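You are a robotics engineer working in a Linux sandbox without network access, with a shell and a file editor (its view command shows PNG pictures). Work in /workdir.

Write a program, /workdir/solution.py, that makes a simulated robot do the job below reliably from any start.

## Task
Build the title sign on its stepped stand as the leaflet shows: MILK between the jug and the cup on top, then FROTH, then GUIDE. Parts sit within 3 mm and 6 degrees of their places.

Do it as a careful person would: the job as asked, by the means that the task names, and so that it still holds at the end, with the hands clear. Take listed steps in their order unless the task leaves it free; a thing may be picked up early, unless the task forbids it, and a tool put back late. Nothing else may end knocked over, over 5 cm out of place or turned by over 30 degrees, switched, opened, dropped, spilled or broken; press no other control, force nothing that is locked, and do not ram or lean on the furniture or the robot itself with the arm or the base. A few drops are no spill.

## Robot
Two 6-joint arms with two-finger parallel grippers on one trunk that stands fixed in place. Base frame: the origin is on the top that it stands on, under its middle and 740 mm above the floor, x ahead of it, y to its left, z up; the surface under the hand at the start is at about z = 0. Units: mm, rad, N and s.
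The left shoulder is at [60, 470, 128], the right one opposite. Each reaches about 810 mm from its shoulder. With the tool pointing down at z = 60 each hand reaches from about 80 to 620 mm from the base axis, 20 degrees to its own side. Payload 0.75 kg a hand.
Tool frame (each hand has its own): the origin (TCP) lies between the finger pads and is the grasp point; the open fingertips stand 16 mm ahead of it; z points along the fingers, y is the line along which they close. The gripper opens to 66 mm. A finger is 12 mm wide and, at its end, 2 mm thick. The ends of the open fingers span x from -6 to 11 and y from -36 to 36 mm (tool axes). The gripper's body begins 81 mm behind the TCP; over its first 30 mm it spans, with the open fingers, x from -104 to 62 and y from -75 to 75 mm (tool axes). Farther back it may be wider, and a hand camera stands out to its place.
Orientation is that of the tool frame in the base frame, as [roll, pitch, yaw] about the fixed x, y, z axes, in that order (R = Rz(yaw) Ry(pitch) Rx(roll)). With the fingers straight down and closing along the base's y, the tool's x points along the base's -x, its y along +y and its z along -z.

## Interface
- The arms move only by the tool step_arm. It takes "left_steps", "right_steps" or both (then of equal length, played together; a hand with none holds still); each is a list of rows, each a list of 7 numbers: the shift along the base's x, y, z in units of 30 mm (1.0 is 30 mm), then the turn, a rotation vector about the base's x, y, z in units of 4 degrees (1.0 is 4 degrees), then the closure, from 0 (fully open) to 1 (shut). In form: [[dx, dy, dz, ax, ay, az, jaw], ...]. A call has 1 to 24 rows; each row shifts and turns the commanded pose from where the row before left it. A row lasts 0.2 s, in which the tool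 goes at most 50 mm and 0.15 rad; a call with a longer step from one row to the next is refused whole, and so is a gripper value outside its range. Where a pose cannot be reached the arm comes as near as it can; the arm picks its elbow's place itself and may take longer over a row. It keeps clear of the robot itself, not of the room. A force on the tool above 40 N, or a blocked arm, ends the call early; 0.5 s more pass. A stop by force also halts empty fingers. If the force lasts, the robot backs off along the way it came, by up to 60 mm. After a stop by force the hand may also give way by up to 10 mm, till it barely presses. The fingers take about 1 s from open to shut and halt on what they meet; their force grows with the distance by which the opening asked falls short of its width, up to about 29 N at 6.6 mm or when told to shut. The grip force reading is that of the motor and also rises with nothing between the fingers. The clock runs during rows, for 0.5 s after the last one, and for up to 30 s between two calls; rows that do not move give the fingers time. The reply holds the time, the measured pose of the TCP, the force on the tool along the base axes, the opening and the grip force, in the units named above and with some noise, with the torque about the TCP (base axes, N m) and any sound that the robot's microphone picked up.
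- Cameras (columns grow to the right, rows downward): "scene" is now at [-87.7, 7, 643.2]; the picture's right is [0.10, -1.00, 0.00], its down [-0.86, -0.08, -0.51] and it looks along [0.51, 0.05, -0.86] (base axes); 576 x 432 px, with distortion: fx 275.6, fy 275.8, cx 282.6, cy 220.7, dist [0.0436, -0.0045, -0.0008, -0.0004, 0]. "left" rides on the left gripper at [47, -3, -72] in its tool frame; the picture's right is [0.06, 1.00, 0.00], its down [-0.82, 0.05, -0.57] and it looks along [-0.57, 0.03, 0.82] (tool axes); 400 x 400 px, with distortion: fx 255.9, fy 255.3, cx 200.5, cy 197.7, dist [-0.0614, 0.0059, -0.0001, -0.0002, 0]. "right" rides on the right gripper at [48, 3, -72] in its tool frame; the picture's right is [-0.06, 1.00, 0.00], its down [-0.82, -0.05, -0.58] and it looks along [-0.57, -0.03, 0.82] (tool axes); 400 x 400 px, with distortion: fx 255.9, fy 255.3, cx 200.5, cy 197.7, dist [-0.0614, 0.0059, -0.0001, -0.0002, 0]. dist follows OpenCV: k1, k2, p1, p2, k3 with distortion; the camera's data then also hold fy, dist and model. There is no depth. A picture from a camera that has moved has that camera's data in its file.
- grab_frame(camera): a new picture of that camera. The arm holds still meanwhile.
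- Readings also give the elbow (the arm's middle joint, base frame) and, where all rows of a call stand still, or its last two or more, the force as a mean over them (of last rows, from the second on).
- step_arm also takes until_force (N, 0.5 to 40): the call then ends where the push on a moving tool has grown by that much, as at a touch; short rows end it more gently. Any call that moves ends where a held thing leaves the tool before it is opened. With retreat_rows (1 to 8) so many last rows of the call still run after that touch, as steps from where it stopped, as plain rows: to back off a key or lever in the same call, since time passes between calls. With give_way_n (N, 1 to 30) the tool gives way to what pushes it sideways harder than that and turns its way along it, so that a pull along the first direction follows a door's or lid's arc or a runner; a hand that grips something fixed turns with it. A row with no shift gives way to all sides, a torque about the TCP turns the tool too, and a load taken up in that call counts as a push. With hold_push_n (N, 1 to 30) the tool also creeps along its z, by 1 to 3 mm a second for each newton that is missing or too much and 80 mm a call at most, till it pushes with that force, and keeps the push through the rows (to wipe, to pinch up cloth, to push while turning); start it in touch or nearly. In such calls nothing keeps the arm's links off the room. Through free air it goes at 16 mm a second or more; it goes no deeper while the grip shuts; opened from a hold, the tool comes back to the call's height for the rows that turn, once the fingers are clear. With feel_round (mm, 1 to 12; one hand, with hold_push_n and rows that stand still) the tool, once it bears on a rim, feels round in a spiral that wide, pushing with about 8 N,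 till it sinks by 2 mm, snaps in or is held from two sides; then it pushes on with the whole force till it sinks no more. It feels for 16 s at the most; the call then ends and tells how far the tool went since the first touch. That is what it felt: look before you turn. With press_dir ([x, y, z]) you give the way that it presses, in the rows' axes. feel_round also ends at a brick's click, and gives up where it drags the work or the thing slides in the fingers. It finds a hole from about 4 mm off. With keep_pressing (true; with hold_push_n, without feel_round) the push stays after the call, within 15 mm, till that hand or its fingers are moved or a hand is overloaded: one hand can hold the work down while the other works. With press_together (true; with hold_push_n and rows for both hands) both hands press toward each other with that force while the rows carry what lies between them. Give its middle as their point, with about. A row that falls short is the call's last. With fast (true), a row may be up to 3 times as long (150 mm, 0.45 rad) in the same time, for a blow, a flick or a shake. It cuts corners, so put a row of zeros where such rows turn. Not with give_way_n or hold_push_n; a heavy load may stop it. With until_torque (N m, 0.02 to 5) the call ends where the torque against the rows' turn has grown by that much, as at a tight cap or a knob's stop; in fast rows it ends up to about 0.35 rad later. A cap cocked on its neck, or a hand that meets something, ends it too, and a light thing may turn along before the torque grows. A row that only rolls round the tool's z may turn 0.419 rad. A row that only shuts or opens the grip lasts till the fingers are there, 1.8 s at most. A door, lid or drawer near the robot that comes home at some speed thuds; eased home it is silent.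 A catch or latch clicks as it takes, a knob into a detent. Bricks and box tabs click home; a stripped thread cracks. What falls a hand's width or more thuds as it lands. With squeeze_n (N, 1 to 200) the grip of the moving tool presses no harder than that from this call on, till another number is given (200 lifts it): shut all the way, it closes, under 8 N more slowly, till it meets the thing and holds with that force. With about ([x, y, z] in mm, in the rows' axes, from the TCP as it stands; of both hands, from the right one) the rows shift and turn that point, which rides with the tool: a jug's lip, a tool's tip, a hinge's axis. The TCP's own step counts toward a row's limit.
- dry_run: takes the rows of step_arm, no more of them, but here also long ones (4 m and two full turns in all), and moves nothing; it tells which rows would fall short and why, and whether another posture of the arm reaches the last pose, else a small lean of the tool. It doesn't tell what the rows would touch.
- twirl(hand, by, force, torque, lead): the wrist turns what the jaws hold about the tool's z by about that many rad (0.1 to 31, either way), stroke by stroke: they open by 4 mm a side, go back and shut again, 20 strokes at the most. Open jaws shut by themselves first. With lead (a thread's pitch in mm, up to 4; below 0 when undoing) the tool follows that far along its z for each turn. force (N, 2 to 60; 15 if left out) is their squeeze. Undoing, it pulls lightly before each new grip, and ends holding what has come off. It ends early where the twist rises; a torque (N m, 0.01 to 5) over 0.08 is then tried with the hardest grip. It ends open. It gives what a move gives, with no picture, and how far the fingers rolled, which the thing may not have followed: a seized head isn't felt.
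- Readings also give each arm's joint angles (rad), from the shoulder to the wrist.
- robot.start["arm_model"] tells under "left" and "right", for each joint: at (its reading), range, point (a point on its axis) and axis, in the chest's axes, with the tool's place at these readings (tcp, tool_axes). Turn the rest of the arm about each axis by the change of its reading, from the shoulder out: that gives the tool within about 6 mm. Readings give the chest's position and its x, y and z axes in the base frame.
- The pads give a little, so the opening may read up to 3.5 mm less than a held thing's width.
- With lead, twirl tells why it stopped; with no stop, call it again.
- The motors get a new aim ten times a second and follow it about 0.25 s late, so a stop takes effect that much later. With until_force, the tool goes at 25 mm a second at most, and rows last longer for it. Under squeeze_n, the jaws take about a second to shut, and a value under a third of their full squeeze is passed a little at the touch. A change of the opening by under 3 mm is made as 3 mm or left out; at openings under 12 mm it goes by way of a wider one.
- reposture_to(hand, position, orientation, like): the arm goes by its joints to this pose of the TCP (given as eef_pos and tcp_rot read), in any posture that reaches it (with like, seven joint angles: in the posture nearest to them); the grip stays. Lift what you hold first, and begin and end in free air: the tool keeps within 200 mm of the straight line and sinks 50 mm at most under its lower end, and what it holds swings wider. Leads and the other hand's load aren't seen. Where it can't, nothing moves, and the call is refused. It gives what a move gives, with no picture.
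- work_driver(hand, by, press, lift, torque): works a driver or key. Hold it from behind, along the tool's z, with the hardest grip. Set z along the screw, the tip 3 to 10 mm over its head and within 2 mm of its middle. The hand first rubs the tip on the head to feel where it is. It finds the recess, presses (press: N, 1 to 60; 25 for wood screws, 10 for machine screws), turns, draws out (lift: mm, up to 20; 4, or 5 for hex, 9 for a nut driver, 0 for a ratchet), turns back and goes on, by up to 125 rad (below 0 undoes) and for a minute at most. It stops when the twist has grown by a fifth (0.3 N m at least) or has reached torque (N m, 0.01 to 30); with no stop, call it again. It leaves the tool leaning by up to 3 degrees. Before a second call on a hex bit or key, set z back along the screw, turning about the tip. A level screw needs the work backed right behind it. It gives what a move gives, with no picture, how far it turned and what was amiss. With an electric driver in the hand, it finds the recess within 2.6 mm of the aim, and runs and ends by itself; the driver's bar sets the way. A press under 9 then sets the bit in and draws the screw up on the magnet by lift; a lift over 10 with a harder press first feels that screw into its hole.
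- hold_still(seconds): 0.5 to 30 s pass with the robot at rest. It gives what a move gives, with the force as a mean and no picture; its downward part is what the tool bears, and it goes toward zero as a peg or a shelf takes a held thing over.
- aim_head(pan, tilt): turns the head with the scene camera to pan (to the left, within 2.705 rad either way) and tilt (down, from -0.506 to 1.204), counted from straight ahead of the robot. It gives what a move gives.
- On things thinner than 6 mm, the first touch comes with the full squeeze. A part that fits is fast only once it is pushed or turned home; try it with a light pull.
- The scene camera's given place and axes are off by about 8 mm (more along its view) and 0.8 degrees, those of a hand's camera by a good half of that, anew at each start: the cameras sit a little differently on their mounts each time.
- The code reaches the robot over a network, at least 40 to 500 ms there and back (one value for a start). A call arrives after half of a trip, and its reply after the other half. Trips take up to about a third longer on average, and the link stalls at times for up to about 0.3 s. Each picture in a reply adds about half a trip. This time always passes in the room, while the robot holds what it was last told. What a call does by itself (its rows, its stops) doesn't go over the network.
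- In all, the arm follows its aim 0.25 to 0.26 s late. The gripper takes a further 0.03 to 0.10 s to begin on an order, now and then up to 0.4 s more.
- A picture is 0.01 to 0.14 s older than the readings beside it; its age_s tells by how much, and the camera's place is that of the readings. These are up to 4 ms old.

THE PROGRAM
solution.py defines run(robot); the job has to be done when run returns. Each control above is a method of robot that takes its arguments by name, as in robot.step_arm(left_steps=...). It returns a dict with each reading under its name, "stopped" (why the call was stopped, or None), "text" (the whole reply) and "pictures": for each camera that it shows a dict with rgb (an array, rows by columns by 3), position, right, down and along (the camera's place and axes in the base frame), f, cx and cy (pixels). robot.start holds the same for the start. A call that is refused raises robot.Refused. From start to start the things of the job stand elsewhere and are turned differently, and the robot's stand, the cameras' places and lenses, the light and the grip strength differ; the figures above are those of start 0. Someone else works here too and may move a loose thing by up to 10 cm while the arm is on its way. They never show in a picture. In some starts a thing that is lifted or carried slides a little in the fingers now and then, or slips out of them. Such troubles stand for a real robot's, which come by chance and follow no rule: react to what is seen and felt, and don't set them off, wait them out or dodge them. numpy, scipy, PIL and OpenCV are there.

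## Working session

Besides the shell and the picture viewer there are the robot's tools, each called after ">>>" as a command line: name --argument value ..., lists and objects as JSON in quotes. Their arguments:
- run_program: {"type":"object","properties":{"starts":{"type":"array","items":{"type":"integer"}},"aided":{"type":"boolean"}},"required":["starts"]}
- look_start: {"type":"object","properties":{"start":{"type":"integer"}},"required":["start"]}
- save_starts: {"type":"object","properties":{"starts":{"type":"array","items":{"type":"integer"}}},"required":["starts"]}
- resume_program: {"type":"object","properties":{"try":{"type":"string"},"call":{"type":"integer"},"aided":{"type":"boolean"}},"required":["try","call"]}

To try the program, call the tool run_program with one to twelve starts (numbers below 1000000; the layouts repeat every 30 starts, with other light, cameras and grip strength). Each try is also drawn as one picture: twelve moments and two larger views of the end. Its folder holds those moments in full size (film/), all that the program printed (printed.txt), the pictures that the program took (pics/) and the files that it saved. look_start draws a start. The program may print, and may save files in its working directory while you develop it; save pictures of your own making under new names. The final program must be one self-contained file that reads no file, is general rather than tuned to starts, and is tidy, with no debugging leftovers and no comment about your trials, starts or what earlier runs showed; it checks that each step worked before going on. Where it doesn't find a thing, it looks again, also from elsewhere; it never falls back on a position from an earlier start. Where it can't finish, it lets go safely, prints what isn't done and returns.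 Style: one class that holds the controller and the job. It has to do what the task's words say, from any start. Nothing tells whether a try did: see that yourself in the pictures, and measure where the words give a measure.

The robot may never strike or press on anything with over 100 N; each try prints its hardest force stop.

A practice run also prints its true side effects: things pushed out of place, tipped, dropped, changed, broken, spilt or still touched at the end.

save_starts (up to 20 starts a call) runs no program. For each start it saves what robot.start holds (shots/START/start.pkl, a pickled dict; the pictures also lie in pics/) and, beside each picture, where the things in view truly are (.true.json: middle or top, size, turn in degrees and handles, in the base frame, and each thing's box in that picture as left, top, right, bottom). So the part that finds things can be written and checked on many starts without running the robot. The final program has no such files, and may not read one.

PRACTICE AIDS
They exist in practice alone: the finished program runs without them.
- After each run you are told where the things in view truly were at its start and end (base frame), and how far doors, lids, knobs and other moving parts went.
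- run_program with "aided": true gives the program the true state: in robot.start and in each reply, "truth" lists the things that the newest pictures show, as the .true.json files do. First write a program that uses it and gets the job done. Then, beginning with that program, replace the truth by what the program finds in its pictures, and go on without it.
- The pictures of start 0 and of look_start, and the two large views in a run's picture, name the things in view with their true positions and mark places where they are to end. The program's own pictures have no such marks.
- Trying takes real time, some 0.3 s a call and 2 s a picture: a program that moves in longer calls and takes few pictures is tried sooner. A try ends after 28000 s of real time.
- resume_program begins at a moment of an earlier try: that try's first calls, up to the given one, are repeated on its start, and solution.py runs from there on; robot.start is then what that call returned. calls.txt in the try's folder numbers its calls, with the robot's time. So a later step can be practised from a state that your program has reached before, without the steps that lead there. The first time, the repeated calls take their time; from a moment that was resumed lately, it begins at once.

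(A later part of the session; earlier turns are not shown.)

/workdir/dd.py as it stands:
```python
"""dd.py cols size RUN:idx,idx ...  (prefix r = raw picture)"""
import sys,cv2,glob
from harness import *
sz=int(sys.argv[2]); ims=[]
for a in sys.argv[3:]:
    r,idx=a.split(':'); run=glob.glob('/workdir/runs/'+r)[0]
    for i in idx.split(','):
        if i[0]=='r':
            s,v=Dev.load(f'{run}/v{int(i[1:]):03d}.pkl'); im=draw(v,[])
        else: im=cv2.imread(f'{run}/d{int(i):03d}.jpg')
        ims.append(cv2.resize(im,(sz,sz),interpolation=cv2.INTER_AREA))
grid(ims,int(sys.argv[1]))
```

>>> run_program --starts '[151,153,155,158,160,163,164,165,166,168,172,176]'

```text
start 151: the program ran to its end; ended at 1272 s after 697 calls; force stops 0; side effects: none; picture: runs/029_start151/film.png
truly, at the start (base frame, mm): stepped sign stand middle [426.0, -98.0, 59.0], turned -92.0 degrees; five-slot rail middle [215.0, 70.0, 8.0], turned -90.0 degrees; letter g middle [384.0, 149.0, 37.0], turned -94.0 degrees; letter u middle [392.0, -345.0, 38.0], turned -86.0 degrees; letter i middle [331.0, 199.0, 38.0], turned -94.0 degrees; letter d middle [394.0, 287.0, 38.0], turned -94.0 degrees; letter e middle [390.0, 241.0, 38.0], turned -94.0 degrees; five-slot rail middle [117.0, -104.0, 8.0], turned -101.0 degrees; letter f middle [387.0, 195.0, 38.0], turned -94.0 degrees; letter r middle [411.0, -508.0, 29.0], turned -136.0 degrees; letter o middle [451.0, -387.0, 37.0], turned -86.0 degrees; letter t middle [389.0, -299.0, 38.0], turned -86.0 degrees; letter h middle [338.0, 291.0, 38.0], turned -94.0 degrees; six-slot rail middle [296.0, -124.0, 8.0], turned -93.0 degrees; wooden jug picture middle [244.0, -264.0, 29.0], turned 104.0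 degrees; letter m middle [448.0, -341.0, 38.0], turned -86.0 degrees
truly, at the end (base frame, mm): stepped sign stand middle [427.0, -98.0, 59.0], turned -92.0 degrees; five-slot rail middle [422.0, -98.0, 68.0], turned -92.0 degrees; letter g middle [373.0, -15.0, 47.0], turned -92.0 degrees; letter u middle [371.0, -56.0, 48.0], turned -92.0 degrees; letter i middle [474.0, -79.0, 140.0], turned -92.0 degrees; letter d middle [369.0, -137.0, 48.0], turned -92.0 degrees; letter e middle [368.0, -178.0, 48.0], turned -92.0 degrees; five-slot rail middle [370.0, -96.0, 22.0], turned -92.0 degrees; letter f middle [424.0, -16.0, 94.0], turned -90.0 degrees; letter r middle [423.0, -57.0, 94.0], turned -92.0 degrees; letter o middle [422.0, -99.0, 93.0], turned -92.0 degrees; letter t middle [421.0, -139.0, 94.0], turned -92.0 degrees; letter h middle [420.0, -181.0, 94.0], turned -92.0 degrees; six-slot rail middle [474.0, -99.0, 114.0], turned -92.0 degrees; wooden jug picture middle [476.0, 3.0, 140.0], turned -91.0 degrees; letter m middle [476.0, -38.0, 140.0], turned -92.0 degrees
The sign is built.
t 1271.7 calls 697 views 221 cpu 238

start 153: the program ran to its end; ended at 1135 s after 659 calls; force stops 0; side effects: none; picture: runs/029_start153/film.png
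truly, at the start (base frame, mm): stepped sign stand middle [399.0, 0.0, 59.0], turned -90.0 degrees; five-slot rail middle [141.0, 174.0, 8.0], turned -91.0 degrees; letter g middle [479.0, 220.0, 37.0], turned -120.0 degrees; letter u middle [401.0, -240.0, 38.0], turned -96.0 degrees; letter i middle [454.0, 288.0, 38.0], turned -120.0 degrees; letter d middle [548.0, 339.0, 38.0], turned -120.0 degrees; letter e middle [525.0, 299.0, 38.0], turned -120.0 degrees; five-slot rail middle [113.0, -215.0, 8.0], turned 133.0 degrees; letter f middle [502.0, 260.0, 38.0], turned -120.0 degrees; letter r middle [436.0, -419.0, 29.0], turned -93.0 degrees; letter o middle [452.0, -291.0, 37.0], turned -96.0 degrees; letter t middle [405.0, -194.0, 38.0], turned -96.0 degrees; letter h middle [499.0, 367.0, 38.0], turned -120.0 degrees; six-slot rail middle [281.0, -48.0, 8.0], turned -87.0 degrees; wooden jug picture middle [526.0, -350.0, 29.0], turned 114.0 degrees; letter m middle [456.0, -246.0, 38.0], turned -96.0 degrees
truly, at the end (base frame, mm): stepped sign stand middle [400.0, 1.0, 59.0], turned -90.0 degrees; five-slot rail middle [395.0, 1.0, 68.0], turned -90.0 degrees; letter g middle [344.0, 83.0, 47.0], turned -91.0 degrees; letter u middle [344.0, 42.0, 48.0], turned -90.0 degrees; letter i middle [343.0, 1.0, 48.0], turned -90.0 degrees; letter d middle [343.0, -40.0, 48.0], turned -90.0 degrees; letter e middle [343.0, -81.0, 48.0], turned -90.0 degrees; five-slot rail middle [343.0, 1.0, 22.0], turned -90.0 degrees; letter f middle [396.0, 83.0, 94.0], turned -90.0 degrees; letter r middle [395.0, 42.0, 94.0], turned -91.0 degrees; letter o middle [395.0, 1.0, 93.0], turned -90.0 degrees; letter t middle [395.0, -40.0, 94.0], turned -90.0 degrees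; letter h middle [395.0, -81.0, 94.0], turned -90.0 degrees; six-slot rail middle [447.0, 1.0, 114.0], turned -90.0 degrees; wooden jug picture middle [448.0, 103.0, 140.0], turned -90.0 degrees; letter m middle [448.0, 62.0, 140.0], turned -91.0 degrees
The sign is built.
t 1134.6 calls 659 views 195 cpu 189

start 155: the program ran to its end; ended at 1420 s after 729 calls; force stops 0; side effects: none; picture: runs/029_start155/film.png
truly, at the start (base frame, mm): stepped sign stand middle [408.0, -101.0, 59.0], turned -97.0 degrees; five-slot rail middle [204.0, 136.0, 8.0], turned 160.0 degrees; letter g middle [453.0, 161.0, 37.0], turned -100.0 degrees; letter u middle [403.0, -351.0, 38.0], turned -94.0 degrees; letter i middle [406.0, 216.0, 38.0], turned -100.0 degrees; letter d middle [478.0, 297.0, 38.0], turned -100.0 degrees; letter e middle [469.0, 251.0, 38.0], turned -100.0 degrees; five-slot rail middle [166.0, -107.0, 8.0], turned -94.0 degrees; letter f middle [461.0, 206.0, 38.0], turned -100.0 degrees; letter r middle [461.0, -518.0, 16.0], turned 79.0 degrees; letter o middle [456.0, -401.0, 37.0], turned -94.0 degrees; letter t middle [406.0, -306.0, 38.0], turned -94.0 degrees; letter h middle [423.0, 307.0, 38.0], turned -100.0 degrees; six-slot rail middle [263.0, -167.0, 8.0], turned -95.0 degrees; wooden jug picture middle [546.0, -393.0, 29.0], turned -38.0 degrees; letter m middle [459.0, -355.0, 38.0], turned -94.0 degrees
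truly, at the end (base frame, mm): stepped sign stand middle [409.0, -101.0, 59.0], turned -97.0 degrees; five-slot rail middle [403.0, -100.0, 68.0], turned -97.0 degrees; letter g middle [362.0, -13.0, 47.0], turned -97.0 degrees; letter u middle [357.0, -53.0, 48.0], turned -97.0 degrees; letter i middle [458.0, -85.0, 140.0], turned -97.0 degrees; letter d middle [347.0, -134.0, 48.0], turned -97.0 degrees; letter e middle [342.0, -175.0, 48.0], turned -96.0 degrees; five-slot rail middle [352.0, -94.0, 22.0], turned -97.0 degrees; letter f middle [413.0, -19.0, 94.0], turned -96.0 degrees; letter r middle [408.0, -59.0, 94.0], turned -97.0 degrees; letter o middle [403.0, -100.0, 93.0], turned -97.0 degrees; letter t middle [399.0, -141.0, 94.0], turned -97.0 degrees; letter h middle [394.0, -181.0, 94.0], turned -96.0 degrees; six-slot rail middle [455.0, -105.0, 114.0], turned -97.0 degrees; wooden jug picture middle [468.0, -3.0, 140.0], turned -97.0 degrees; letter m middle [463.0, -44.0, 140.0], turned -97.0 degrees
The sign is built.
t 1419.9 calls 729 views 229 cpu 227

start 158: the program ran to its end; ended at 1406 s after 716 calls; force stops 0; side effects: none; picture: runs/029_start158/film.png
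truly, at the start (base frame, mm): stepped sign stand middle [418.0, -103.0, 59.0], turned -89.0 degrees; five-slot rail middle [128.0, -213.0, 8.0], turned -92.0 degrees; letter g middle [484.0, 173.0, 37.0], turned -68.0 degrees; letter u middle [387.0, -342.0, 38.0], turned -90.0 degrees; letter i middle [414.0, 194.0, 38.0], turned -68.0 degrees; letter d middle [431.0, 301.0, 38.0], turned -68.0 degrees; letter e middle [449.0, 258.0, 38.0], turned -68.0 degrees; five-slot rail middle [227.0, -174.0, 8.0], turned -91.0 degrees; letter f middle [466.0, 216.0, 38.0], turned -68.0 degrees; letter o middle [443.0, -388.0, 37.0], turned -90.0 degrees; letter t middle [387.0, -296.0, 38.0], turned -90.0 degrees; letter h middle [379.0, 279.0, 38.0], turned -68.0 degrees; six-slot rail middle [286.0, -129.0, 8.0], turned -92.0 degrees; wooden jug picture middle [315.0, -377.0, 29.0], turned -7.0 degrees; letter m middle [443.0, -342.0, 38.0], turned -90.0 degrees; letter i middle [397.0, 237.0, 38.0], turned -68.0 degrees
truly, at the end (base frame, mm): stepped sign stand middle [418.0, -102.0, 59.0], turned -89.0 degrees; five-slot rail middle [413.0, -102.0, 68.0], turned -89.0 degrees; letter g middle [360.0, -21.0, 47.0], turned -89.0 degrees; letter u middle [361.0, -61.0, 48.0], turned -89.0 degrees; letter i middle [362.0, -103.0, 48.0], turned -89.0 degrees; letter d middle [363.0, -144.0, 48.0], turned -89.0 degrees; letter e middle [363.0, -185.0, 48.0], turned -89.0 degrees; five-slot rail middle [361.0, -102.0, 22.0], turned -89.0 degrees; letter f middle [411.0, -20.0, 94.0], turned -88.0 degrees; letter r middle [412.0, -62.0, 94.0], turned -89.0 degrees; letter o middle [413.0, -102.0, 93.0], turned -89.0 degrees; letter t middle [414.0, -143.0, 94.0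], turned -89.0 degrees; letter h middle [414.0, -184.0, 94.0], turned -89.0 degrees; six-slot rail middle [466.0, -101.0, 114.0], turned -89.0 degrees; wooden jug picture middle [464.0, 1.0, 140.0], turned -89.0 degrees; letter m middle [465.0, -40.0, 140.0], turned -89.0 degrees
The sign is built.
t 1406.2 calls 716 views 206 cpu 186

start 160: the program ran to its end; ended at 1094 s after 696 calls; force stops 0; side effects: none; picture: runs/029_start160/film.png
truly, at the start (base frame, mm): stepped sign stand middle [308.0, 14.0, 59.0], turned -93.0 degrees; five-slot rail middle [125.0, 105.0, 8.0], turned 92.0 degrees; letter g middle [331.0, 255.0, 37.0], turned -79.0 degrees; letter u middle [318.0, -230.0, 38.0], turned -96.0 degrees; letter i middle [267.0, 289.0, 38.0], turned -79.0 degrees; letter d middle [304.0, 390.0, 38.0], turned -79.0 degrees; letter e middle [313.0, 345.0, 38.0], turned -79.0 degrees; five-slot rail middle [108.0, -288.0, 8.0], turned 162.0 degrees; letter f middle [322.0, 300.0, 38.0], turned -79.0 degrees; letter r middle [426.0, -425.0, 29.0], turned 111.0 degrees; letter o middle [369.0, -281.0, 37.0], turned -96.0 degrees; letter t middle [322.0, -184.0, 38.0], turned -96.0 degrees; letter h middle [249.0, 379.0, 38.0], turned -79.0 degrees; six-slot rail middle [184.0, 63.0, 8.0], turned -94.0 degrees; wooden jug picture middle [96.0, -103.0, 29.0], turned 53.0 degrees; letter m middle [373.0, -235.0, 38.0], turned -96.0 degrees
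truly, at the end (base frame, mm): stepped sign stand middle [308.0, 14.0, 59.0], turned -93.0 degrees; five-slot rail middle [251.0, 17.0, 22.0], turned 87.0 degrees; letter g middle [254.0, 99.0, 47.0], turned -93.0 degrees; letter u middle [253.0, 58.0, 48.0], turned -93.0 degrees; letter i middle [355.0, 32.0, 140.0], turned -93.0 degrees; letter d middle [248.0, -24.0, 48.0], turned -92.0 degrees; letter e middle [246.0, -65.0, 48.0], turned -92.0 degrees; five-slot rail middle [303.0, 14.0, 68.0], turned 87.0 degrees; letter f middle [306.0, 96.0, 94.0], turned -92.0 degrees; letter r middle [305.0, 55.0, 94.0], turned -92.0 degrees; letter o middle [303.0, 14.0, 93.0], turned -93.0 degrees; letter t middle [301.0, -27.0, 94.0], turned -93.0 degrees; letter h middle [299.0, -69.0, 94.0], turned -93.0 degrees; six-slot rail middle [355.0, 12.0, 114.0], turned -93.0 degrees; wooden jug picture middle [360.0, 115.0, 140.0], turned -93.0 degrees; letter m middle [357.0, 74.0, 140.0], turned -93.0 degrees
The sign is built.
t 1093.5 calls 696 views 184 cpu 175

start 163: the program ran to its end; ended at 1189 s after 716 calls; force stops 0; side effects: none; picture: runs/029_start163/film.png
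truly, at the start (base frame, mm): stepped sign stand middle [419.0, -91.0, 59.0], turned -86.0 degrees; five-slot rail middle [129.0, 50.0, 8.0], turned -83.0 degrees; letter g middle [484.0, 150.0, 37.0], turned -129.0 degrees; letter u middle [387.0, -342.0, 38.0], turned -90.0 degrees; letter i middle [469.0, 221.0, 38.0], turned -129.0 degrees; letter d middle [570.0, 257.0, 38.0], turned -129.0 degrees; letter e middle [542.0, 221.0, 38.0], turned -129.0 degrees; five-slot rail middle [242.0, -463.0, 8.0], turned -92.0 degrees; letter f middle [513.0, 186.0, 38.0], turned -129.0 degrees; letter r middle [443.0, -434.0, 38.0], turned -90.0 degrees; letter o middle [443.0, -388.0, 37.0], turned -90.0 degrees; letter t middle [387.0, -296.0, 38.0], turned -90.0 degrees; letter h middle [527.0, 292.0, 38.0], turned -129.0 degrees; six-slot rail middle [283.0, -63.0, 8.0], turned -83.0 degrees; wooden jug picture middle [531.0, -329.0, 29.0], turned -112.0 degrees; letter m middle [443.0, -342.0, 38.0], turned -90.0 degrees
truly, at the end (base frame, mm): stepped sign stand middle [419.0, -91.0, 59.0], turned -86.0 degrees; five-slot rail middle [362.0, -95.0, 22.0], turned -86.0 degrees; letter g middle [356.0, -13.0, 47.0], turned -86.0 degrees; letter u middle [359.0, -54.0, 48.0], turned -86.0 degrees; letter i middle [362.0, -95.0, 48.0], turned -85.0 degrees; letter d middle [365.0, -136.0, 48.0], turned -85.0 degrees; letter e middle [367.0, -177.0, 48.0], turned -86.0 degrees; five-slot rail middle [415.0, -91.0, 68.0], turned 94.0 degrees; letter f middle [409.0, -9.0, 94.0], turned -85.0 degrees; letter r middle [412.0, -50.0, 94.0], turned -85.0 degrees; letter o middle [415.0, -91.0, 93.0], turned -86.0 degrees; letter t middle [418.0, -131.0, 94.0],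 turned -85.0 degrees; letter h middle [421.0, -172.0, 94.0], turned -86.0 degrees; six-slot rail middle [466.0, -88.0, 114.0], turned -86.0 degrees; wooden jug picture middle [459.0, 15.0, 140.0], turned -86.0 degrees; letter m middle [462.0, -26.0, 140.0], turned -86.0 degrees
The sign is built.
t 1189.0 calls 716 views 199 cpu 177

start 164: the program ran to its end; ended at 1035 s after 598 calls; force stops 0; side effects: none; picture: runs/029_start164/film.png
truly, at the start (base frame, mm): stepped sign stand middle [306.0, -6.0, 59.0], turned -87.0 degrees; five-slot rail middle [82.0, 205.0, 8.0], turned -77.0 degrees; letter g middle [360.0, 253.0, 37.0], turned -86.0 degrees; letter u middle [264.0, -244.0, 38.0], turned -86.0 degrees; letter i middle [301.0, 295.0, 38.0], turned -86.0 degrees; letter d middle [351.0, 391.0, 38.0], turned -86.0 degrees; letter e middle [354.0, 345.0, 38.0], turned -86.0 degrees; five-slot rail middle [69.0, -214.0, 8.0], turned 88.0 degrees; letter f middle [357.0, 299.0, 38.0], turned -86.0 degrees; letter r middle [362.0, -413.0, 29.0], turned -144.0 degrees; letter o middle [323.0, -286.0, 37.0], turned -86.0 degrees; letter t middle [261.0, -198.0, 38.0], turned -86.0 degrees; letter h middle [295.0, 387.0, 38.0], turned -86.0 degrees; six-slot rail middle [168.0, 149.0, 8.0], turned -85.0 degrees; wooden jug picture middle [490.0, -286.0, 29.0], turned -86.0 degrees; letter m middle [320.0, -240.0, 38.0], turned -86.0 degrees
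truly, at the end (base frame, mm): stepped sign stand middle [306.0, -6.0, 59.0], turned -87.0 degrees; five-slot rail middle [301.0, -6.0, 68.0], turned -87.0 degrees; letter g middle [244.0, 72.0, 47.0], turned -87.0 degrees; letter u middle [247.0, 32.0, 48.0], turned -87.0 degrees; letter i middle [352.0, 17.0, 140.0], turned -87.0 degrees; letter d middle [251.0, -51.0, 48.0], turned -87.0 degrees; letter e middle [253.0, -92.0, 48.0], turned -87.0 degrees; five-slot rail middle [249.0, -9.0, 22.0], turned 93.0 degrees; letter f middle [297.0, 75.0, 94.0], turned -87.0 degrees; letter r middle [299.0, 35.0, 94.0], turned -87.0 degrees; letter o middle [301.0, -6.0, 93.0], turned -87.0 degrees; letter t middle [303.0, -47.0, 94.0], turned -86.0 degrees; letter h middle [305.0, -89.0, 94.0], turned -87.0 degrees; six-slot rail middle [353.0, -3.0, 114.0], turned -87.0 degrees; wooden jug picture middle [348.0, 99.0, 140.0], turned -87.0 degrees; letter m middle [350.0, 58.0, 140.0], turned -87.0 degrees
The sign is built.
t 1034.8 calls 598 views 178 cpu 173

start 165: the program ran to its end; ended at 1270 s after 669 calls; force stops 0; side effects: none; picture: runs/029_start165/film.png
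truly, at the start (base frame, mm): stepped sign stand middle [351.0, -78.0, 59.0], turned -91.0 degrees; five-slot rail middle [119.0, 200.0, 8.0], turned 32.0 degrees; letter g middle [483.0, 165.0, 37.0], turned -78.0 degrees; letter u middle [359.0, -317.0, 38.0], turned -84.0 degrees; letter i middle [418.0, 199.0, 38.0], turned -78.0 degrees; letter d middle [454.0, 300.0, 38.0], turned -78.0 degrees; letter e middle [464.0, 255.0, 38.0], turned -78.0 degrees; five-slot rail middle [59.0, -191.0, 8.0], turned 50.0 degrees; letter f middle [473.0, 210.0, 38.0], turned -78.0 degrees; letter r middle [512.0, -416.0, 29.0], turned -118.0 degrees; letter o middle [419.0, -358.0, 37.0], turned -84.0 degrees; letter t middle [354.0, -272.0, 38.0], turned -84.0 degrees; letter h middle [400.0, 289.0, 38.0], turned -78.0 degrees; six-slot rail middle [213.0, -55.0, 8.0], turned -82.0 degrees; wooden jug picture middle [495.0, -476.0, 29.0], turned -40.0 degrees; letter m middle [415.0, -312.0, 38.0], turned -84.0 degrees
truly, at the end (base frame, mm): stepped sign stand middle [351.0, -78.0, 59.0], turned -91.0 degrees; five-slot rail middle [346.0, -78.0, 68.0], turned 89.0 degrees; letter g middle [296.0, 5.0, 47.0], turned -91.0 degrees; letter u middle [295.0, -36.0, 48.0], turned -91.0 degrees; letter i middle [398.0, -58.0, 140.0], turned -90.0 degrees; letter d middle [293.0, -118.0, 48.0], turned -90.0 degrees; letter e middle [292.0, -159.0, 48.0], turned -91.0 degrees; five-slot rail middle [294.0, -77.0, 22.0], turned 89.0 degrees; letter f middle [348.0, 4.0, 94.0], turned -91.0 degrees; letter r middle [347.0, -37.0, 94.0], turned -92.0 degrees; letter o middle [346.0, -78.0, 93.0], turned -91.0 degrees; letter t middle [345.0, -118.0, 94.0], turned -92.0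 degrees; letter h middle [345.0, -160.0, 94.0], turned -92.0 degrees; six-slot rail middle [398.0, -78.0, 114.0], turned 89.0 degrees; wooden jug picture middle [400.0, 25.0, 140.0], turned -91.0 degrees; letter m middle [399.0, -16.0, 140.0], turned -92.0 degrees
The sign is built.
t 1269.5 calls 669 views 188 cpu 182

start 166: the program ran to its end; ended at 1399 s after 688 calls; force stops 0; side effects: none; picture: runs/029_start166/film.png
truly, at the start (base frame, mm): stepped sign stand middle [388.0, -93.0, 59.0], turned -90.0 degrees; five-slot rail middle [131.0, 148.0, 8.0], turned 16.0 degrees; letter g middle [453.0, 114.0, 37.0], turned -112.0 degrees; letter u middle [390.0, -333.0, 38.0], turned -93.0 degrees; letter i middle [419.0, 178.0, 38.0], turned -112.0 degrees; letter d middle [506.0, 242.0, 38.0], turned -112.0 degrees; letter e middle [488.0, 199.0, 38.0], turned -112.0 degrees; five-slot rail middle [96.0, -195.0, 8.0], turned 108.0 degrees; letter f middle [471.0, 156.0, 38.0], turned -112.0 degrees; letter r middle [442.0, -427.0, 38.0], turned -93.0 degrees; letter o middle [444.0, -381.0, 37.0], turned -93.0 degrees; letter t middle [392.0, -287.0, 38.0], turned -93.0 degrees; letter h middle [454.0, 263.0, 38.0], turned -112.0 degrees; six-slot rail middle [235.0, -83.0, 8.0], turned -82.0 degrees; wooden jug picture middle [239.0, -254.0, 29.0], turned 18.0 degrees; letter m middle [446.0, -335.0, 38.0], turned -93.0 degrees
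truly, at the end (base frame, mm): stepped sign stand middle [388.0, -93.0, 59.0], turned -90.0 degrees; five-slot rail middle [382.0, -93.0, 68.0], turned 90.0 degrees; letter g middle [331.0, -11.0, 47.0], turned -91.0 degrees; letter u middle [330.0, -52.0, 48.0], turned -90.0 degrees; letter i middle [435.0, -72.0, 140.0], turned -90.0 degrees; letter d middle [330.0, -134.0, 48.0], turned -90.0 degrees; letter e middle [330.0, -175.0, 48.0], turned -90.0 degrees; five-slot rail middle [330.0, -93.0, 22.0], turned 90.0 degrees; letter f middle [383.0, -11.0, 94.0], turned -90.0 degrees; letter r middle [383.0, -51.0, 94.0], turned -90.0 degrees; letter o middle [383.0, -92.0, 93.0], turned -90.0 degrees; letter t middle [382.0, -133.0, 94.0], turned -90.0 degrees; letter h middle [383.0, -174.0, 94.0], turned -90.0 degrees; six-slot rail middle [435.0, -92.0, 114.0], turned -90.0 degrees; wooden jug picture middle [435.0, 10.0, 140.0], turned -90.0 degrees; letter m middle [435.0, -31.0, 140.0], turned -90.0 degrees
The sign is built.
t 1399.2 calls 688 views 203 cpu 185

start 168: the program ran to its end; ended at 1266 s after 646 calls; force stops 0; side effects: none; picture: runs/029_start168/film.png
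truly, at the start (base frame, mm): stepped sign stand middle [392.0, -92.0, 59.0], turned -94.0 degrees; five-slot rail middle [172.0, 64.0, 8.0], turned -105.0 degrees; letter g middle [393.0, 162.0, 37.0], turned -71.0 degrees; letter u middle [433.0, -385.0, 38.0], turned -79.0 degrees; letter i middle [325.0, 187.0, 38.0], turned -71.0 degrees; letter d middle [347.0, 293.0, 38.0], turned -71.0 degrees; letter e middle [362.0, 249.0, 38.0], turned -71.0 degrees; five-slot rail middle [162.0, -273.0, 8.0], turned 98.0 degrees; letter f middle [378.0, 206.0, 38.0], turned -71.0 degrees; letter r middle [505.0, -465.0, 38.0], turned -79.0 degrees; letter o middle [497.0, -419.0, 37.0], turned -79.0 degrees; letter t middle [425.0, -339.0, 38.0], turned -79.0 degrees; letter h middle [294.0, 274.0, 38.0], turned -71.0 degrees; six-slot rail middle [265.0, -45.0, 8.0], turned -86.0 degrees; wooden jug picture middle [373.0, -461.0, 29.0], turned -58.0 degrees; letter m middle [488.0, -374.0, 38.0], turned -79.0 degrees
truly, at the end (base frame, mm): stepped sign stand middle [392.0, -92.0, 59.0], turned -94.0 degrees; five-slot rail middle [387.0, -92.0, 68.0], turned -94.0 degrees; letter g middle [341.0, -7.0, 47.0], turned -94.0 degrees; letter u middle [337.0, -48.0, 48.0], turned -94.0 degrees; letter i middle [335.0, -89.0, 48.0], turned -94.0 degrees; letter d middle [333.0, -130.0, 48.0], turned -93.0 degrees; letter e middle [330.0, -171.0, 48.0], turned -94.0 degrees; five-slot rail middle [335.0, -88.0, 22.0], turned 86.0 degrees; letter f middle [392.0, -10.0, 94.0], turned -93.0 degrees; letter r middle [389.0, -51.0, 94.0], turned -94.0 degrees; letter o middle [387.0, -91.0, 93.0], turned -94.0 degrees; letter t middle [384.0, -132.0, 94.0], turned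 -94.0 degrees; letter h middle [381.0, -174.0, 94.0], turned -94.0 degrees; six-slot rail middle [439.0, -95.0, 114.0], turned 86.0 degrees; wooden jug picture middle [446.0, 7.0, 140.0], turned -94.0 degrees; letter m middle [443.0, -34.0, 140.0], turned -94.0 degrees
The sign is built.
t 1266.1 calls 646 views 197 cpu 179

start 172: the program ran to its end; ended at 1085 s after 590 calls; force stops 0; side effects: none; picture: runs/029_start172/film.png
truly, at the start (base frame, mm): stepped sign stand middle [349.0, -93.0, 59.0], turned -86.0 degrees; five-slot rail middle [153.0, 161.0, 8.0], turned 165.0 degrees; letter g middle [405.0, 142.0, 37.0], turned -111.0 degrees; letter u middle [331.0, -396.0, 38.0], turned -82.0 degrees; letter i middle [369.0, 205.0, 38.0], turned -111.0 degrees; letter d middle [455.0, 270.0, 38.0], turned -111.0 degrees; letter e middle [438.0, 227.0, 38.0], turned -111.0 degrees; five-slot rail middle [155.0, -244.0, 8.0], turned -87.0 degrees; letter f middle [421.0, 184.0, 38.0], turned -111.0 degrees; letter r middle [399.0, -479.0, 38.0], turned -82.0 degrees; letter o middle [393.0, -434.0, 37.0], turned -82.0 degrees; letter t middle [325.0, -350.0, 38.0], turned -82.0 degrees; letter h middle [402.0, 290.0, 38.0], turned -111.0 degrees; six-slot rail middle [221.0, -121.0, 8.0], turned -93.0 degrees; wooden jug picture middle [502.0, -417.0, 29.0], turned 89.0 degrees; letter m middle [387.0, -388.0, 38.0], turned -82.0 degrees
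truly, at the end (base frame, mm): stepped sign stand middle [349.0, -92.0, 59.0], turned -86.0 degrees; five-slot rail middle [344.0, -93.0, 68.0], turned -86.0 degrees; letter g middle [287.0, -15.0, 47.0], turned -86.0 degrees; letter u middle [289.0, -56.0, 48.0], turned -87.0 degrees; letter i middle [395.0, -69.0, 140.0], turned -86.0 degrees; letter d middle [295.0, -138.0, 48.0], turned -86.0 degrees; letter e middle [298.0, -179.0, 48.0], turned -86.0 degrees; five-slot rail middle [292.0, -97.0, 22.0], turned -86.0 degrees; letter f middle [339.0, -11.0, 94.0], turned -86.0 degrees; letter r middle [342.0, -52.0, 94.0], turned -86.0 degrees; letter o middle [344.0, -93.0, 93.0], turned -86.0 degrees; letter t middle [347.0, -133.0, 94.0], turned -86.0 degrees; letter h middle [350.0, -174.0, 94.0], turned -86.0 degrees; six-slot rail middle [396.0, -90.0, 114.0], turned 94.0 degrees; wooden jug picture middle [390.0, 13.0, 140.0], turned -86.0 degrees; letter m middle [392.0, -28.0, 140.0], turned -86.0 degrees
The sign is built.
t 1084.8 calls 590 views 181 cpu 175

start 176: the program ran to its end; ended at 1188 s after 699 calls; force stops 0; side effects: none; picture: runs/029_start176/film.png
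truly, at the start (base frame, mm): stepped sign stand middle [407.0, -41.0, 59.0], turned -92.0 degrees; five-slot rail middle [123.0, 57.0, 8.0], turned 92.0 degrees; letter g middle [466.0, 201.0, 37.0], turned -60.0 degrees; letter u middle [379.0, -281.0, 38.0], turned -91.0 degrees; letter i middle [394.0, 212.0, 38.0], turned -60.0 degrees; letter d middle [397.0, 320.0, 38.0], turned -60.0 degrees; letter e middle [420.0, 280.0, 38.0], turned -60.0 degrees; five-slot rail middle [111.0, -270.0, 8.0], turned -33.0 degrees; letter f middle [443.0, 241.0, 38.0], turned -60.0 degrees; letter r middle [472.0, -472.0, 29.0], turned -22.0 degrees; letter o middle [434.0, -329.0, 37.0], turned -91.0 degrees; letter t middle [380.0, -235.0, 38.0], turned -91.0 degrees; letter h middle [348.0, 292.0, 38.0], turned -60.0 degrees; six-slot rail middle [267.0, 20.0, 8.0], turned -91.0 degrees; wooden jug picture middle [580.0, -332.0, 29.0], turned -95.0 degrees; letter m middle [435.0, -283.0, 38.0], turned -91.0 degrees
truly, at the end (base frame, mm): stepped sign stand middle [407.0, -40.0, 59.0], turned -92.0 degrees; five-slot rail middle [350.0, -39.0, 22.0], turned 88.0 degrees; letter g middle [353.0, 42.0, 47.0], turned -92.0 degrees; letter u middle [352.0, 2.0, 48.0], turned -91.0 degrees; letter i middle [350.0, -40.0, 48.0], turned -91.0 degrees; letter d middle [349.0, -80.0, 48.0], turned -92.0 degrees; letter e middle [348.0, -121.0, 48.0], turned -92.0 degrees; five-slot rail middle [403.0, -40.0, 68.0], turned 88.0 degrees; letter f middle [405.0, 42.0, 94.0], turned -92.0 degrees; letter r middle [404.0, 1.0, 94.0], turned -92.0 degrees; letter o middle [403.0, -40.0, 93.0], turned -92.0 degrees; letter t middle [402.0, -81.0, 94.0], turned -92.0 degrees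; letter h middle [401.0, -122.0, 94.0], turned -92.0 degrees; six-slot rail middle [454.0, -41.0, 114.0], turned -92.0 degrees; wooden jug picture middle [457.0, 61.0, 140.0], turned -92.0 degrees; letter m middle [456.0, 20.0, 140.0], turned -92.0 degrees
The sign is built.
t 1187.6 calls 699 views 193 cpu 178
```

```bash
cd /workdir; for d in runs/029_*; do echo $d; grep "PRINT Setback\|PRINT While\|STOP" $d/log.txt | cut -c1-120; done; ls runs/029_start151 | grep -v "^[dv][0-9]\|^plan"; ls runs/029_start151/film; cat > ends.py <<'E'
import sys,glob,cv2,numpy as np
ims=[]
for d in sorted(glob.glob('runs/%s_*'%sys.argv[1])):
    fs=sorted(glob.glob(d+'/pics/*_left.png')+glob.glob(d+'/pics/*_right.png'),key=lambda f:int(f.split('/')[-1].split('_')[0]))
    for f in (fs[-3],fs[-1]):
        im=np.ascontiguousarray(cv2.imread(f)[::-1,::-1][110:]); cv2.putText(im,d.split('start')[1],(5,282),0,.8,(0,255,255),2); ims.append(im)
for k in range(0,len(ims),12):
    p=ims[k:k+12]
    while len(p)%4: p.append(p[0]*0)
    cv2.imwrite('tmp/end%d.jpg'%(k//12),np.vstack([np.hstack(p[i:i+4]) for i in range(0,len(p),4)]),[1,92])
E
python ends.py 029
```

```text
runs/029_start151
PRINT Setback: the cup cannot be reached
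PRINT Setback: something is in the way of the hand
PRINT Setback: the cup cannot be reached
PRINT Setback: noplan cup
PRINT Setback: noplan cup
runs/029_start153
PRINT Setback: something is in the way of the hand
runs/029_start155
PRINT Setback: the rail5 is not where it was
PRINT Setback: noplan R
runs/029_start158
runs/029_start160
PRINT Setback: the rail5 is not where it was
runs/029_start163
runs/029_start164
runs/029_start165
runs/029_start166
runs/029_start168
runs/029_start172
runs/029_start176
calls.txt
end.pkl
film
film.png
log.txt
pics
printed.txt
solution.py
00_0s.png
01_70s.png
02_125s.png
03_179s.png
04_349s.png
05_542s.png
06_674s.png
07_924s.png
08_1129s.png
09_1179s.png
10_1234s.png
11_1272s.png
```

View /workdir/tmp/end0.jpg

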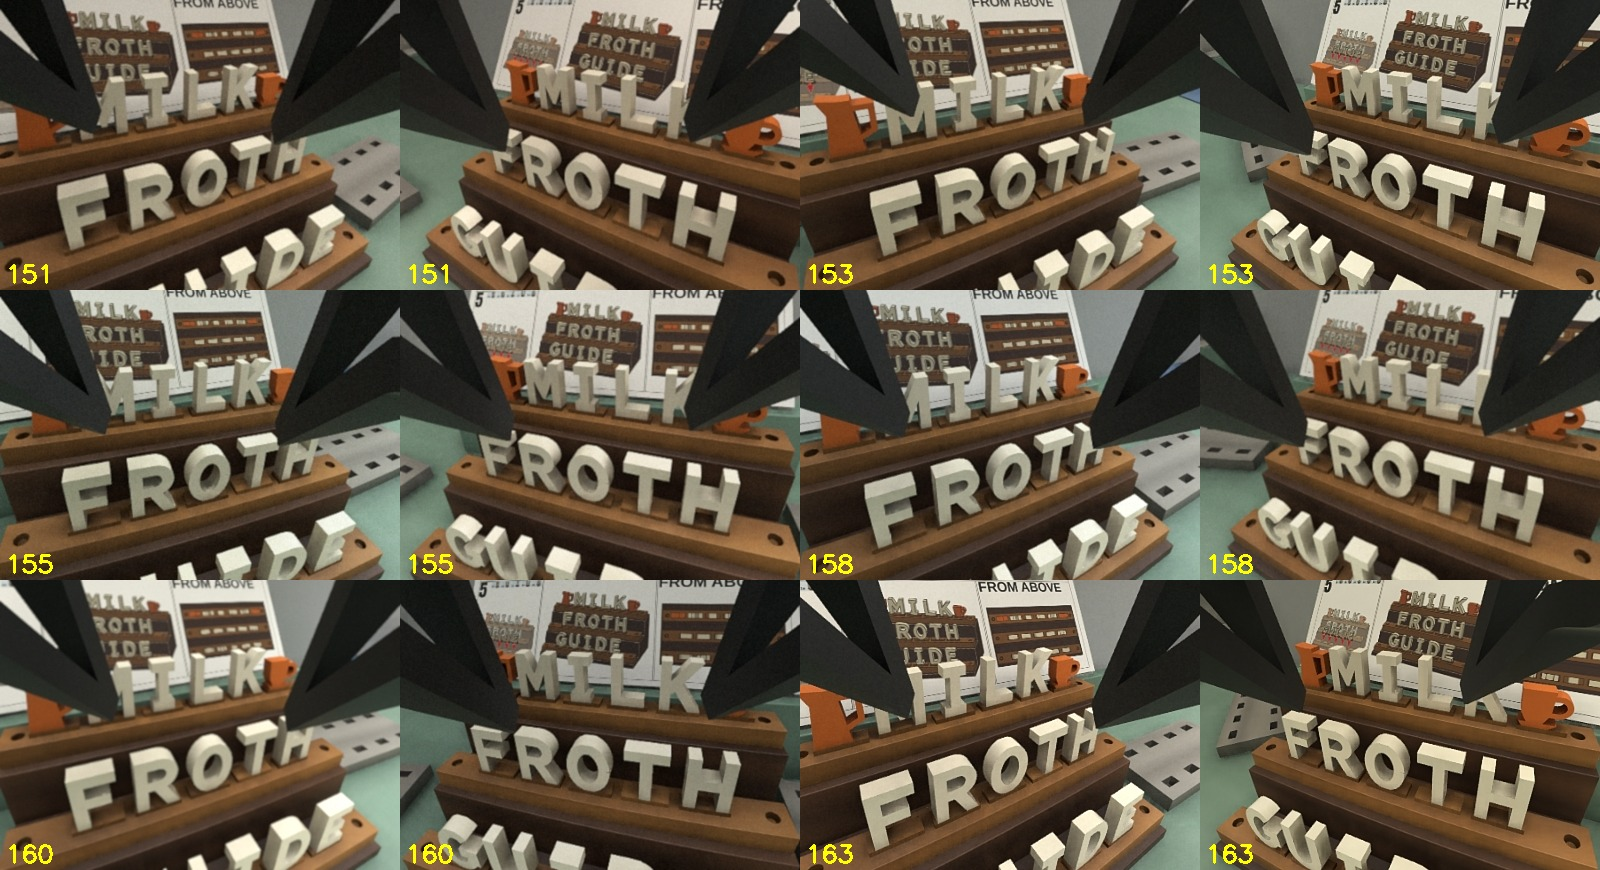

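View /workdir/tmp/end1.jpg

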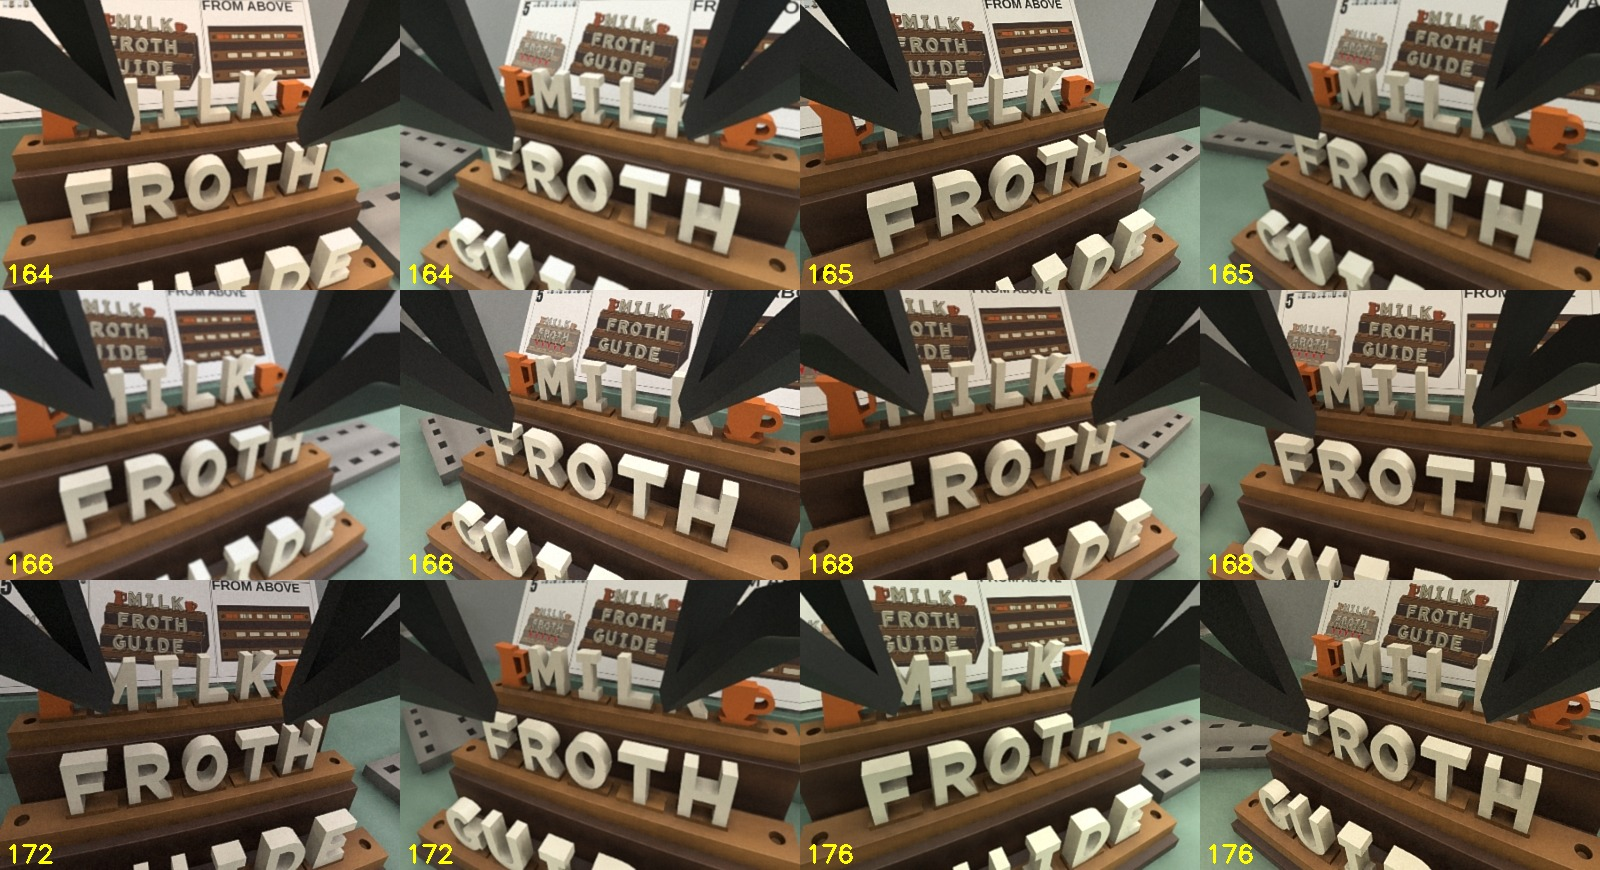

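```bash
cd /workdir; for s in 151 153; do echo == $s; grep -n -B14 -A12 "something is in the way" runs/029_start$s/log.txt | cut -c1-170; done
```

```text
== 151
53-  view 18 h head_survey c45 t134 sc 0.77 [ 0.2  0.3  0.5  0.  -0.   0. ] low: cup 0.44/29
54-  view 19 h head_survey c47 t136 sc 0.78 [-0.4  0.2  0.4 -0.  -0.   0. ] low:
55-  view 20 h head_survey c49 t139 sc 0.80 [ 0.2 -0.   0.6  0.  -0.   0. ] low:
56-PRINT Setback: the cup cannot be reached
57-  view 21 h head_survey c51 t148 sc 0.77 [ 0.   0.1  0.3 -0.  -0.   0. ] low: cup 0.49/29
58-  view 22 h head_survey c53 t150 sc 0.78 [-0.1 -0.1  0.3 -0.  -0.   0. ] low:
59-  view 23 h head_survey c55 t152 sc 0.80 [ 0.2  0.1  0.4  0.  -0.   0. ] low:
60-     take cup right (513 -279 11 y-102 t0) w37 cost 45.5 ROUGH
61-  view 24 r take c57 t164 sc 0.72 [-0.5 -0.4  0.6  0.1  0.   0. ] low: stand 0.45/45
62-     confirm cup 0.64 -> 0.64 own 0.64
63-     settle [ 0.1 -1.5 -0.3] 1
64-  view 25 r take c59 t165 sc 0.72 [-0.1 -0.2  0.4  0.  -0.  -0. ] low:
65-     confirm cup 0.67 -> 0.67 own 0.67
66-     settle [ 0.6 -0.   0.6] 1
67:PRINT Setback: something is in the way of the hand
68-  view 26 h head_survey c67 t177 sc 0.78 [ 0.1  0.1  0.2 -0.  -0.  -0. ] low: cup 0.46/29
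69-  view 27 h head_survey c69 t179 sc 0.78 [-0.2  0.   0.3 -0.  -0.   0. ] low:
70-  view 28 h head_survey c71 t182 sc 0.80 [ 0.2  0.1  0.3  0.  -0.   0. ] low:
71-PRINT Setback: the cup cannot be reached
72-PLAN c71 t182 (2, None) rail5 right final cost 0.0 f1 lean 0 at [0. 0. 5.] cpu 0.8
73-     take rail5 right (119 -104 0 y-101 t0) w28 cost 0.0 
74-  view 29 r take c73 t194 sc 0.82 [ 0.7  0.2 -0.3  0.   0.1  0.1] low:
75-     confirm rail5 0.79 -> 0.79 own 0.79
76-     settle [-0.2  0.9 -0.5] 2
77-  view 30 r take c76 t197 sc 0.83 [ 0.   0.1 -0.3 -0.   0.1 -0. ] low:
78-     confirm rail5 0.78 -> 0.78 own 0.78
79-     settle [-0.  -0.2  0.3] 1
== 153
90-     confirm rail5 0.76 -> 0.76 own 0.76
91-     settle [-0.3  1.2 -1.4] 2
92-     settle [ 0.4  0.4 -0.1] 1
93-     shut 27.1
94-     held 0.86 [ 0.1 -0.3  1.3  0.1  0.1 -0.4]
95-  view 32 l check c99 t219 sc 0.86 [-0.5 -0.3  0.2 -0.  -0.  -0.3] low:
96-     held 0.75 [ 0.1 -0.1 -0.2 -0.2 -0.  -0.1]
97-     confirm stand 0.84 -> 0.84 own 0.74
98-  view 33 l check c101 t221 sc 0.85 [-0.1 -0.4  0.2 -0.1 -0.  -0.2] low:
99-     held 0.76 [ 0.  -0.1 -0.  -0.2 -0.  -0. ]
100-     confirm stand 0.82 -> 0.82 own 0.75
101-  view 34 l check c103 t224 sc 0.82 [ 0.4  0.1 -0.2 -0.1  0.1 -0.1] low:
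102-     held 0.70 [ 0.   0.3 -0.9  0.1  0.1  0.3]
103-     confirm stand 0.79 -> 0.79 own 0.72
104:PRINT Setback: something is in the way of the hand
105-  view 35 h head_survey c108 t234 sc 0.78 [ 0.1  0.3 -0.4  0.   0.  -0. ] low:
106-  view 36 h head_survey c110 t236 sc 0.80 [ 0.3 -0.1 -0.2  0.   0.1 -0.1] low:
107-  view 37 h head_survey c112 t239 sc 0.80 [-0.1  0.2  0.4  0.  -0.1  0.1] low:
108-  view 38 l recover c113 t239 sc 0.88 [-0.3 -0.6 -0.2  0.2 -0.1  0.1] low:
109-     held 0.83 [ 0.1  0.1  1.1  0.4 -0.6  0.1]
110-PLAN c113 t239 (1, None) rail5 left final cost 10.9 f-1 lean 0 at [-41.   0.   3.] cpu 0.4
111-  view 39 l check c115 t246 sc 0.89 [ 0.1  0.1  0.1 -0.1  0.   0. ] low:
112-     held 0.78 [ 0.  -0.2  0.1 -0.2  0.  -0.1]
113-     confirm stand 0.89 -> 0.89 own 0.85
114-  view 40 l check c117 t248 sc 0.81 [-0.  -0.2  0.1 -0.   0.   0. ] low:
115-     held 0.64 [-0.5  0.3 -3.8 -0.   4.   0.3]
116-     confirm stand 0.76 -> 0.76 own 0.68
```

```bash
cd /workdir; sed -n 80,89p runs/029_start153/log.txt | cut -c1-150;  sed -n 116,135p runs/029_start153/log.txt | cut -c1-150; python dd.py 4 400 029_start153:32,33,34,38,39,40,41 029_start151:25; sed -n 100,108p runs/029_start153/calls.txt | cut -c1-250
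```

```text
  view 27 r seat_rail c81 t190 sc 0.83 [-0.1 -0.2 -0.1  0.1  0.   0. ] low:
     held 0.69 [-0.1 -0.2 -0.2 -0.1  0.2  0.1]
  view 28 r release c85 t194 sc 0.80 [-0.4  0.4  0.2  0.2  0.1 -0.1] low:
     misfit rail5 0.78 [-0. -0.  0.  0.  0. -0.] False
PLAN c85 t194 (1, None) rail5 left final cost 2.6 f-1 lean 0 at [-40.   0.   5.] cpu 0.5
     take rail5 left (139 175 0 y-91 t0) w28 cost 1.8 
  view 29 l take c88 t205 sc 0.81 [ 0.6 -0.6 -1.2  0.2  0.  -0. ] low:
     confirm rail5 0.80 -> 0.80 own 0.80
     settle [-1.3  1.4 -0.7] 2
  view 30 l take c91 t208 sc 0.77 [ 0.2  0.2 -0.5 -0.   0.   0. ] low:
     confirm stand 0.76 -> 0.76 own 0.68
  view 41 l check c119 t251 sc 0.82 [ 0.3 -0.1 -0.  -0.2 -0.1  0. ] low:
     held 0.73 [-0.1 -0.  -0.6 -0.1  0.6  0.1]
     confirm stand 0.81 -> 0.81 own 0.75
     settle [ 0.4  1.2 -0.8] 4
     press1 [ 0. -0.  5.] -> [ 0.8  1.6 12.1  4.5 -0.4  0.3]
     press9 [ 1.5 -0.   5.1] -> [ 0.9 -0.3  3.5  3.8  0.4 -0.2]
     press9 [ 3.  -0.  -3.5] -> [ 1.1  0.2  0.9  4.   0.2 -0.1]
     press1 [ 0. -0. -3.] -> [ 1.1  0.2  0.9  3.4 -0.  -0.1]
  view 42 l seat_rail c130 t272 sc 0.80 [ 0.1  0.1 -0.1 -0.   0.1 -0. ] low:
     held 0.72 [-0.1 -0.1  0.3 -0.4 -0.1  0. ]
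  view 43 l release c134 t278 sc 0.81 [ 0.2  0.   0.   0.   0.  -0.1] low:
     misfit rail5 0.83 [ 0.  0.  0. -0. -0. -0.] False
PLAN c134 t278 (0, None) rail6 left final cost 4.9 f-1 lean 20 at [-40.   0.   5.] cpu 0.7
     take rail6 left (279 -47 -0 y-87 t0) w28 cost 2.6 
  view 44 l take c136 t281 sc 0.79 [ 0.2 -0.2  0.3 -0.  -0.1 -0.1] low:
     confirm rail6 0.85 -> 0.85 own 0.85
     settle [ 0.   0.9 -1.1] 1
  view 45 l take c138 t283 sc 0.79 [ 0.  -0.4  0.2 -0.1 -0.  -0. ] low:
     confirm rail6 0.80 -> 0.80 own 0.80
100 221.0 s step_arm
101 221.2 s grab_frame
102 223.8 s step_arm
103 223.9 s grab_frame
104 225.7 s step_arm
105 227.6 s step_arm
106 232.1 s step_arm
107 233.7 s aim_head
108 233.8 s grab_frame
```

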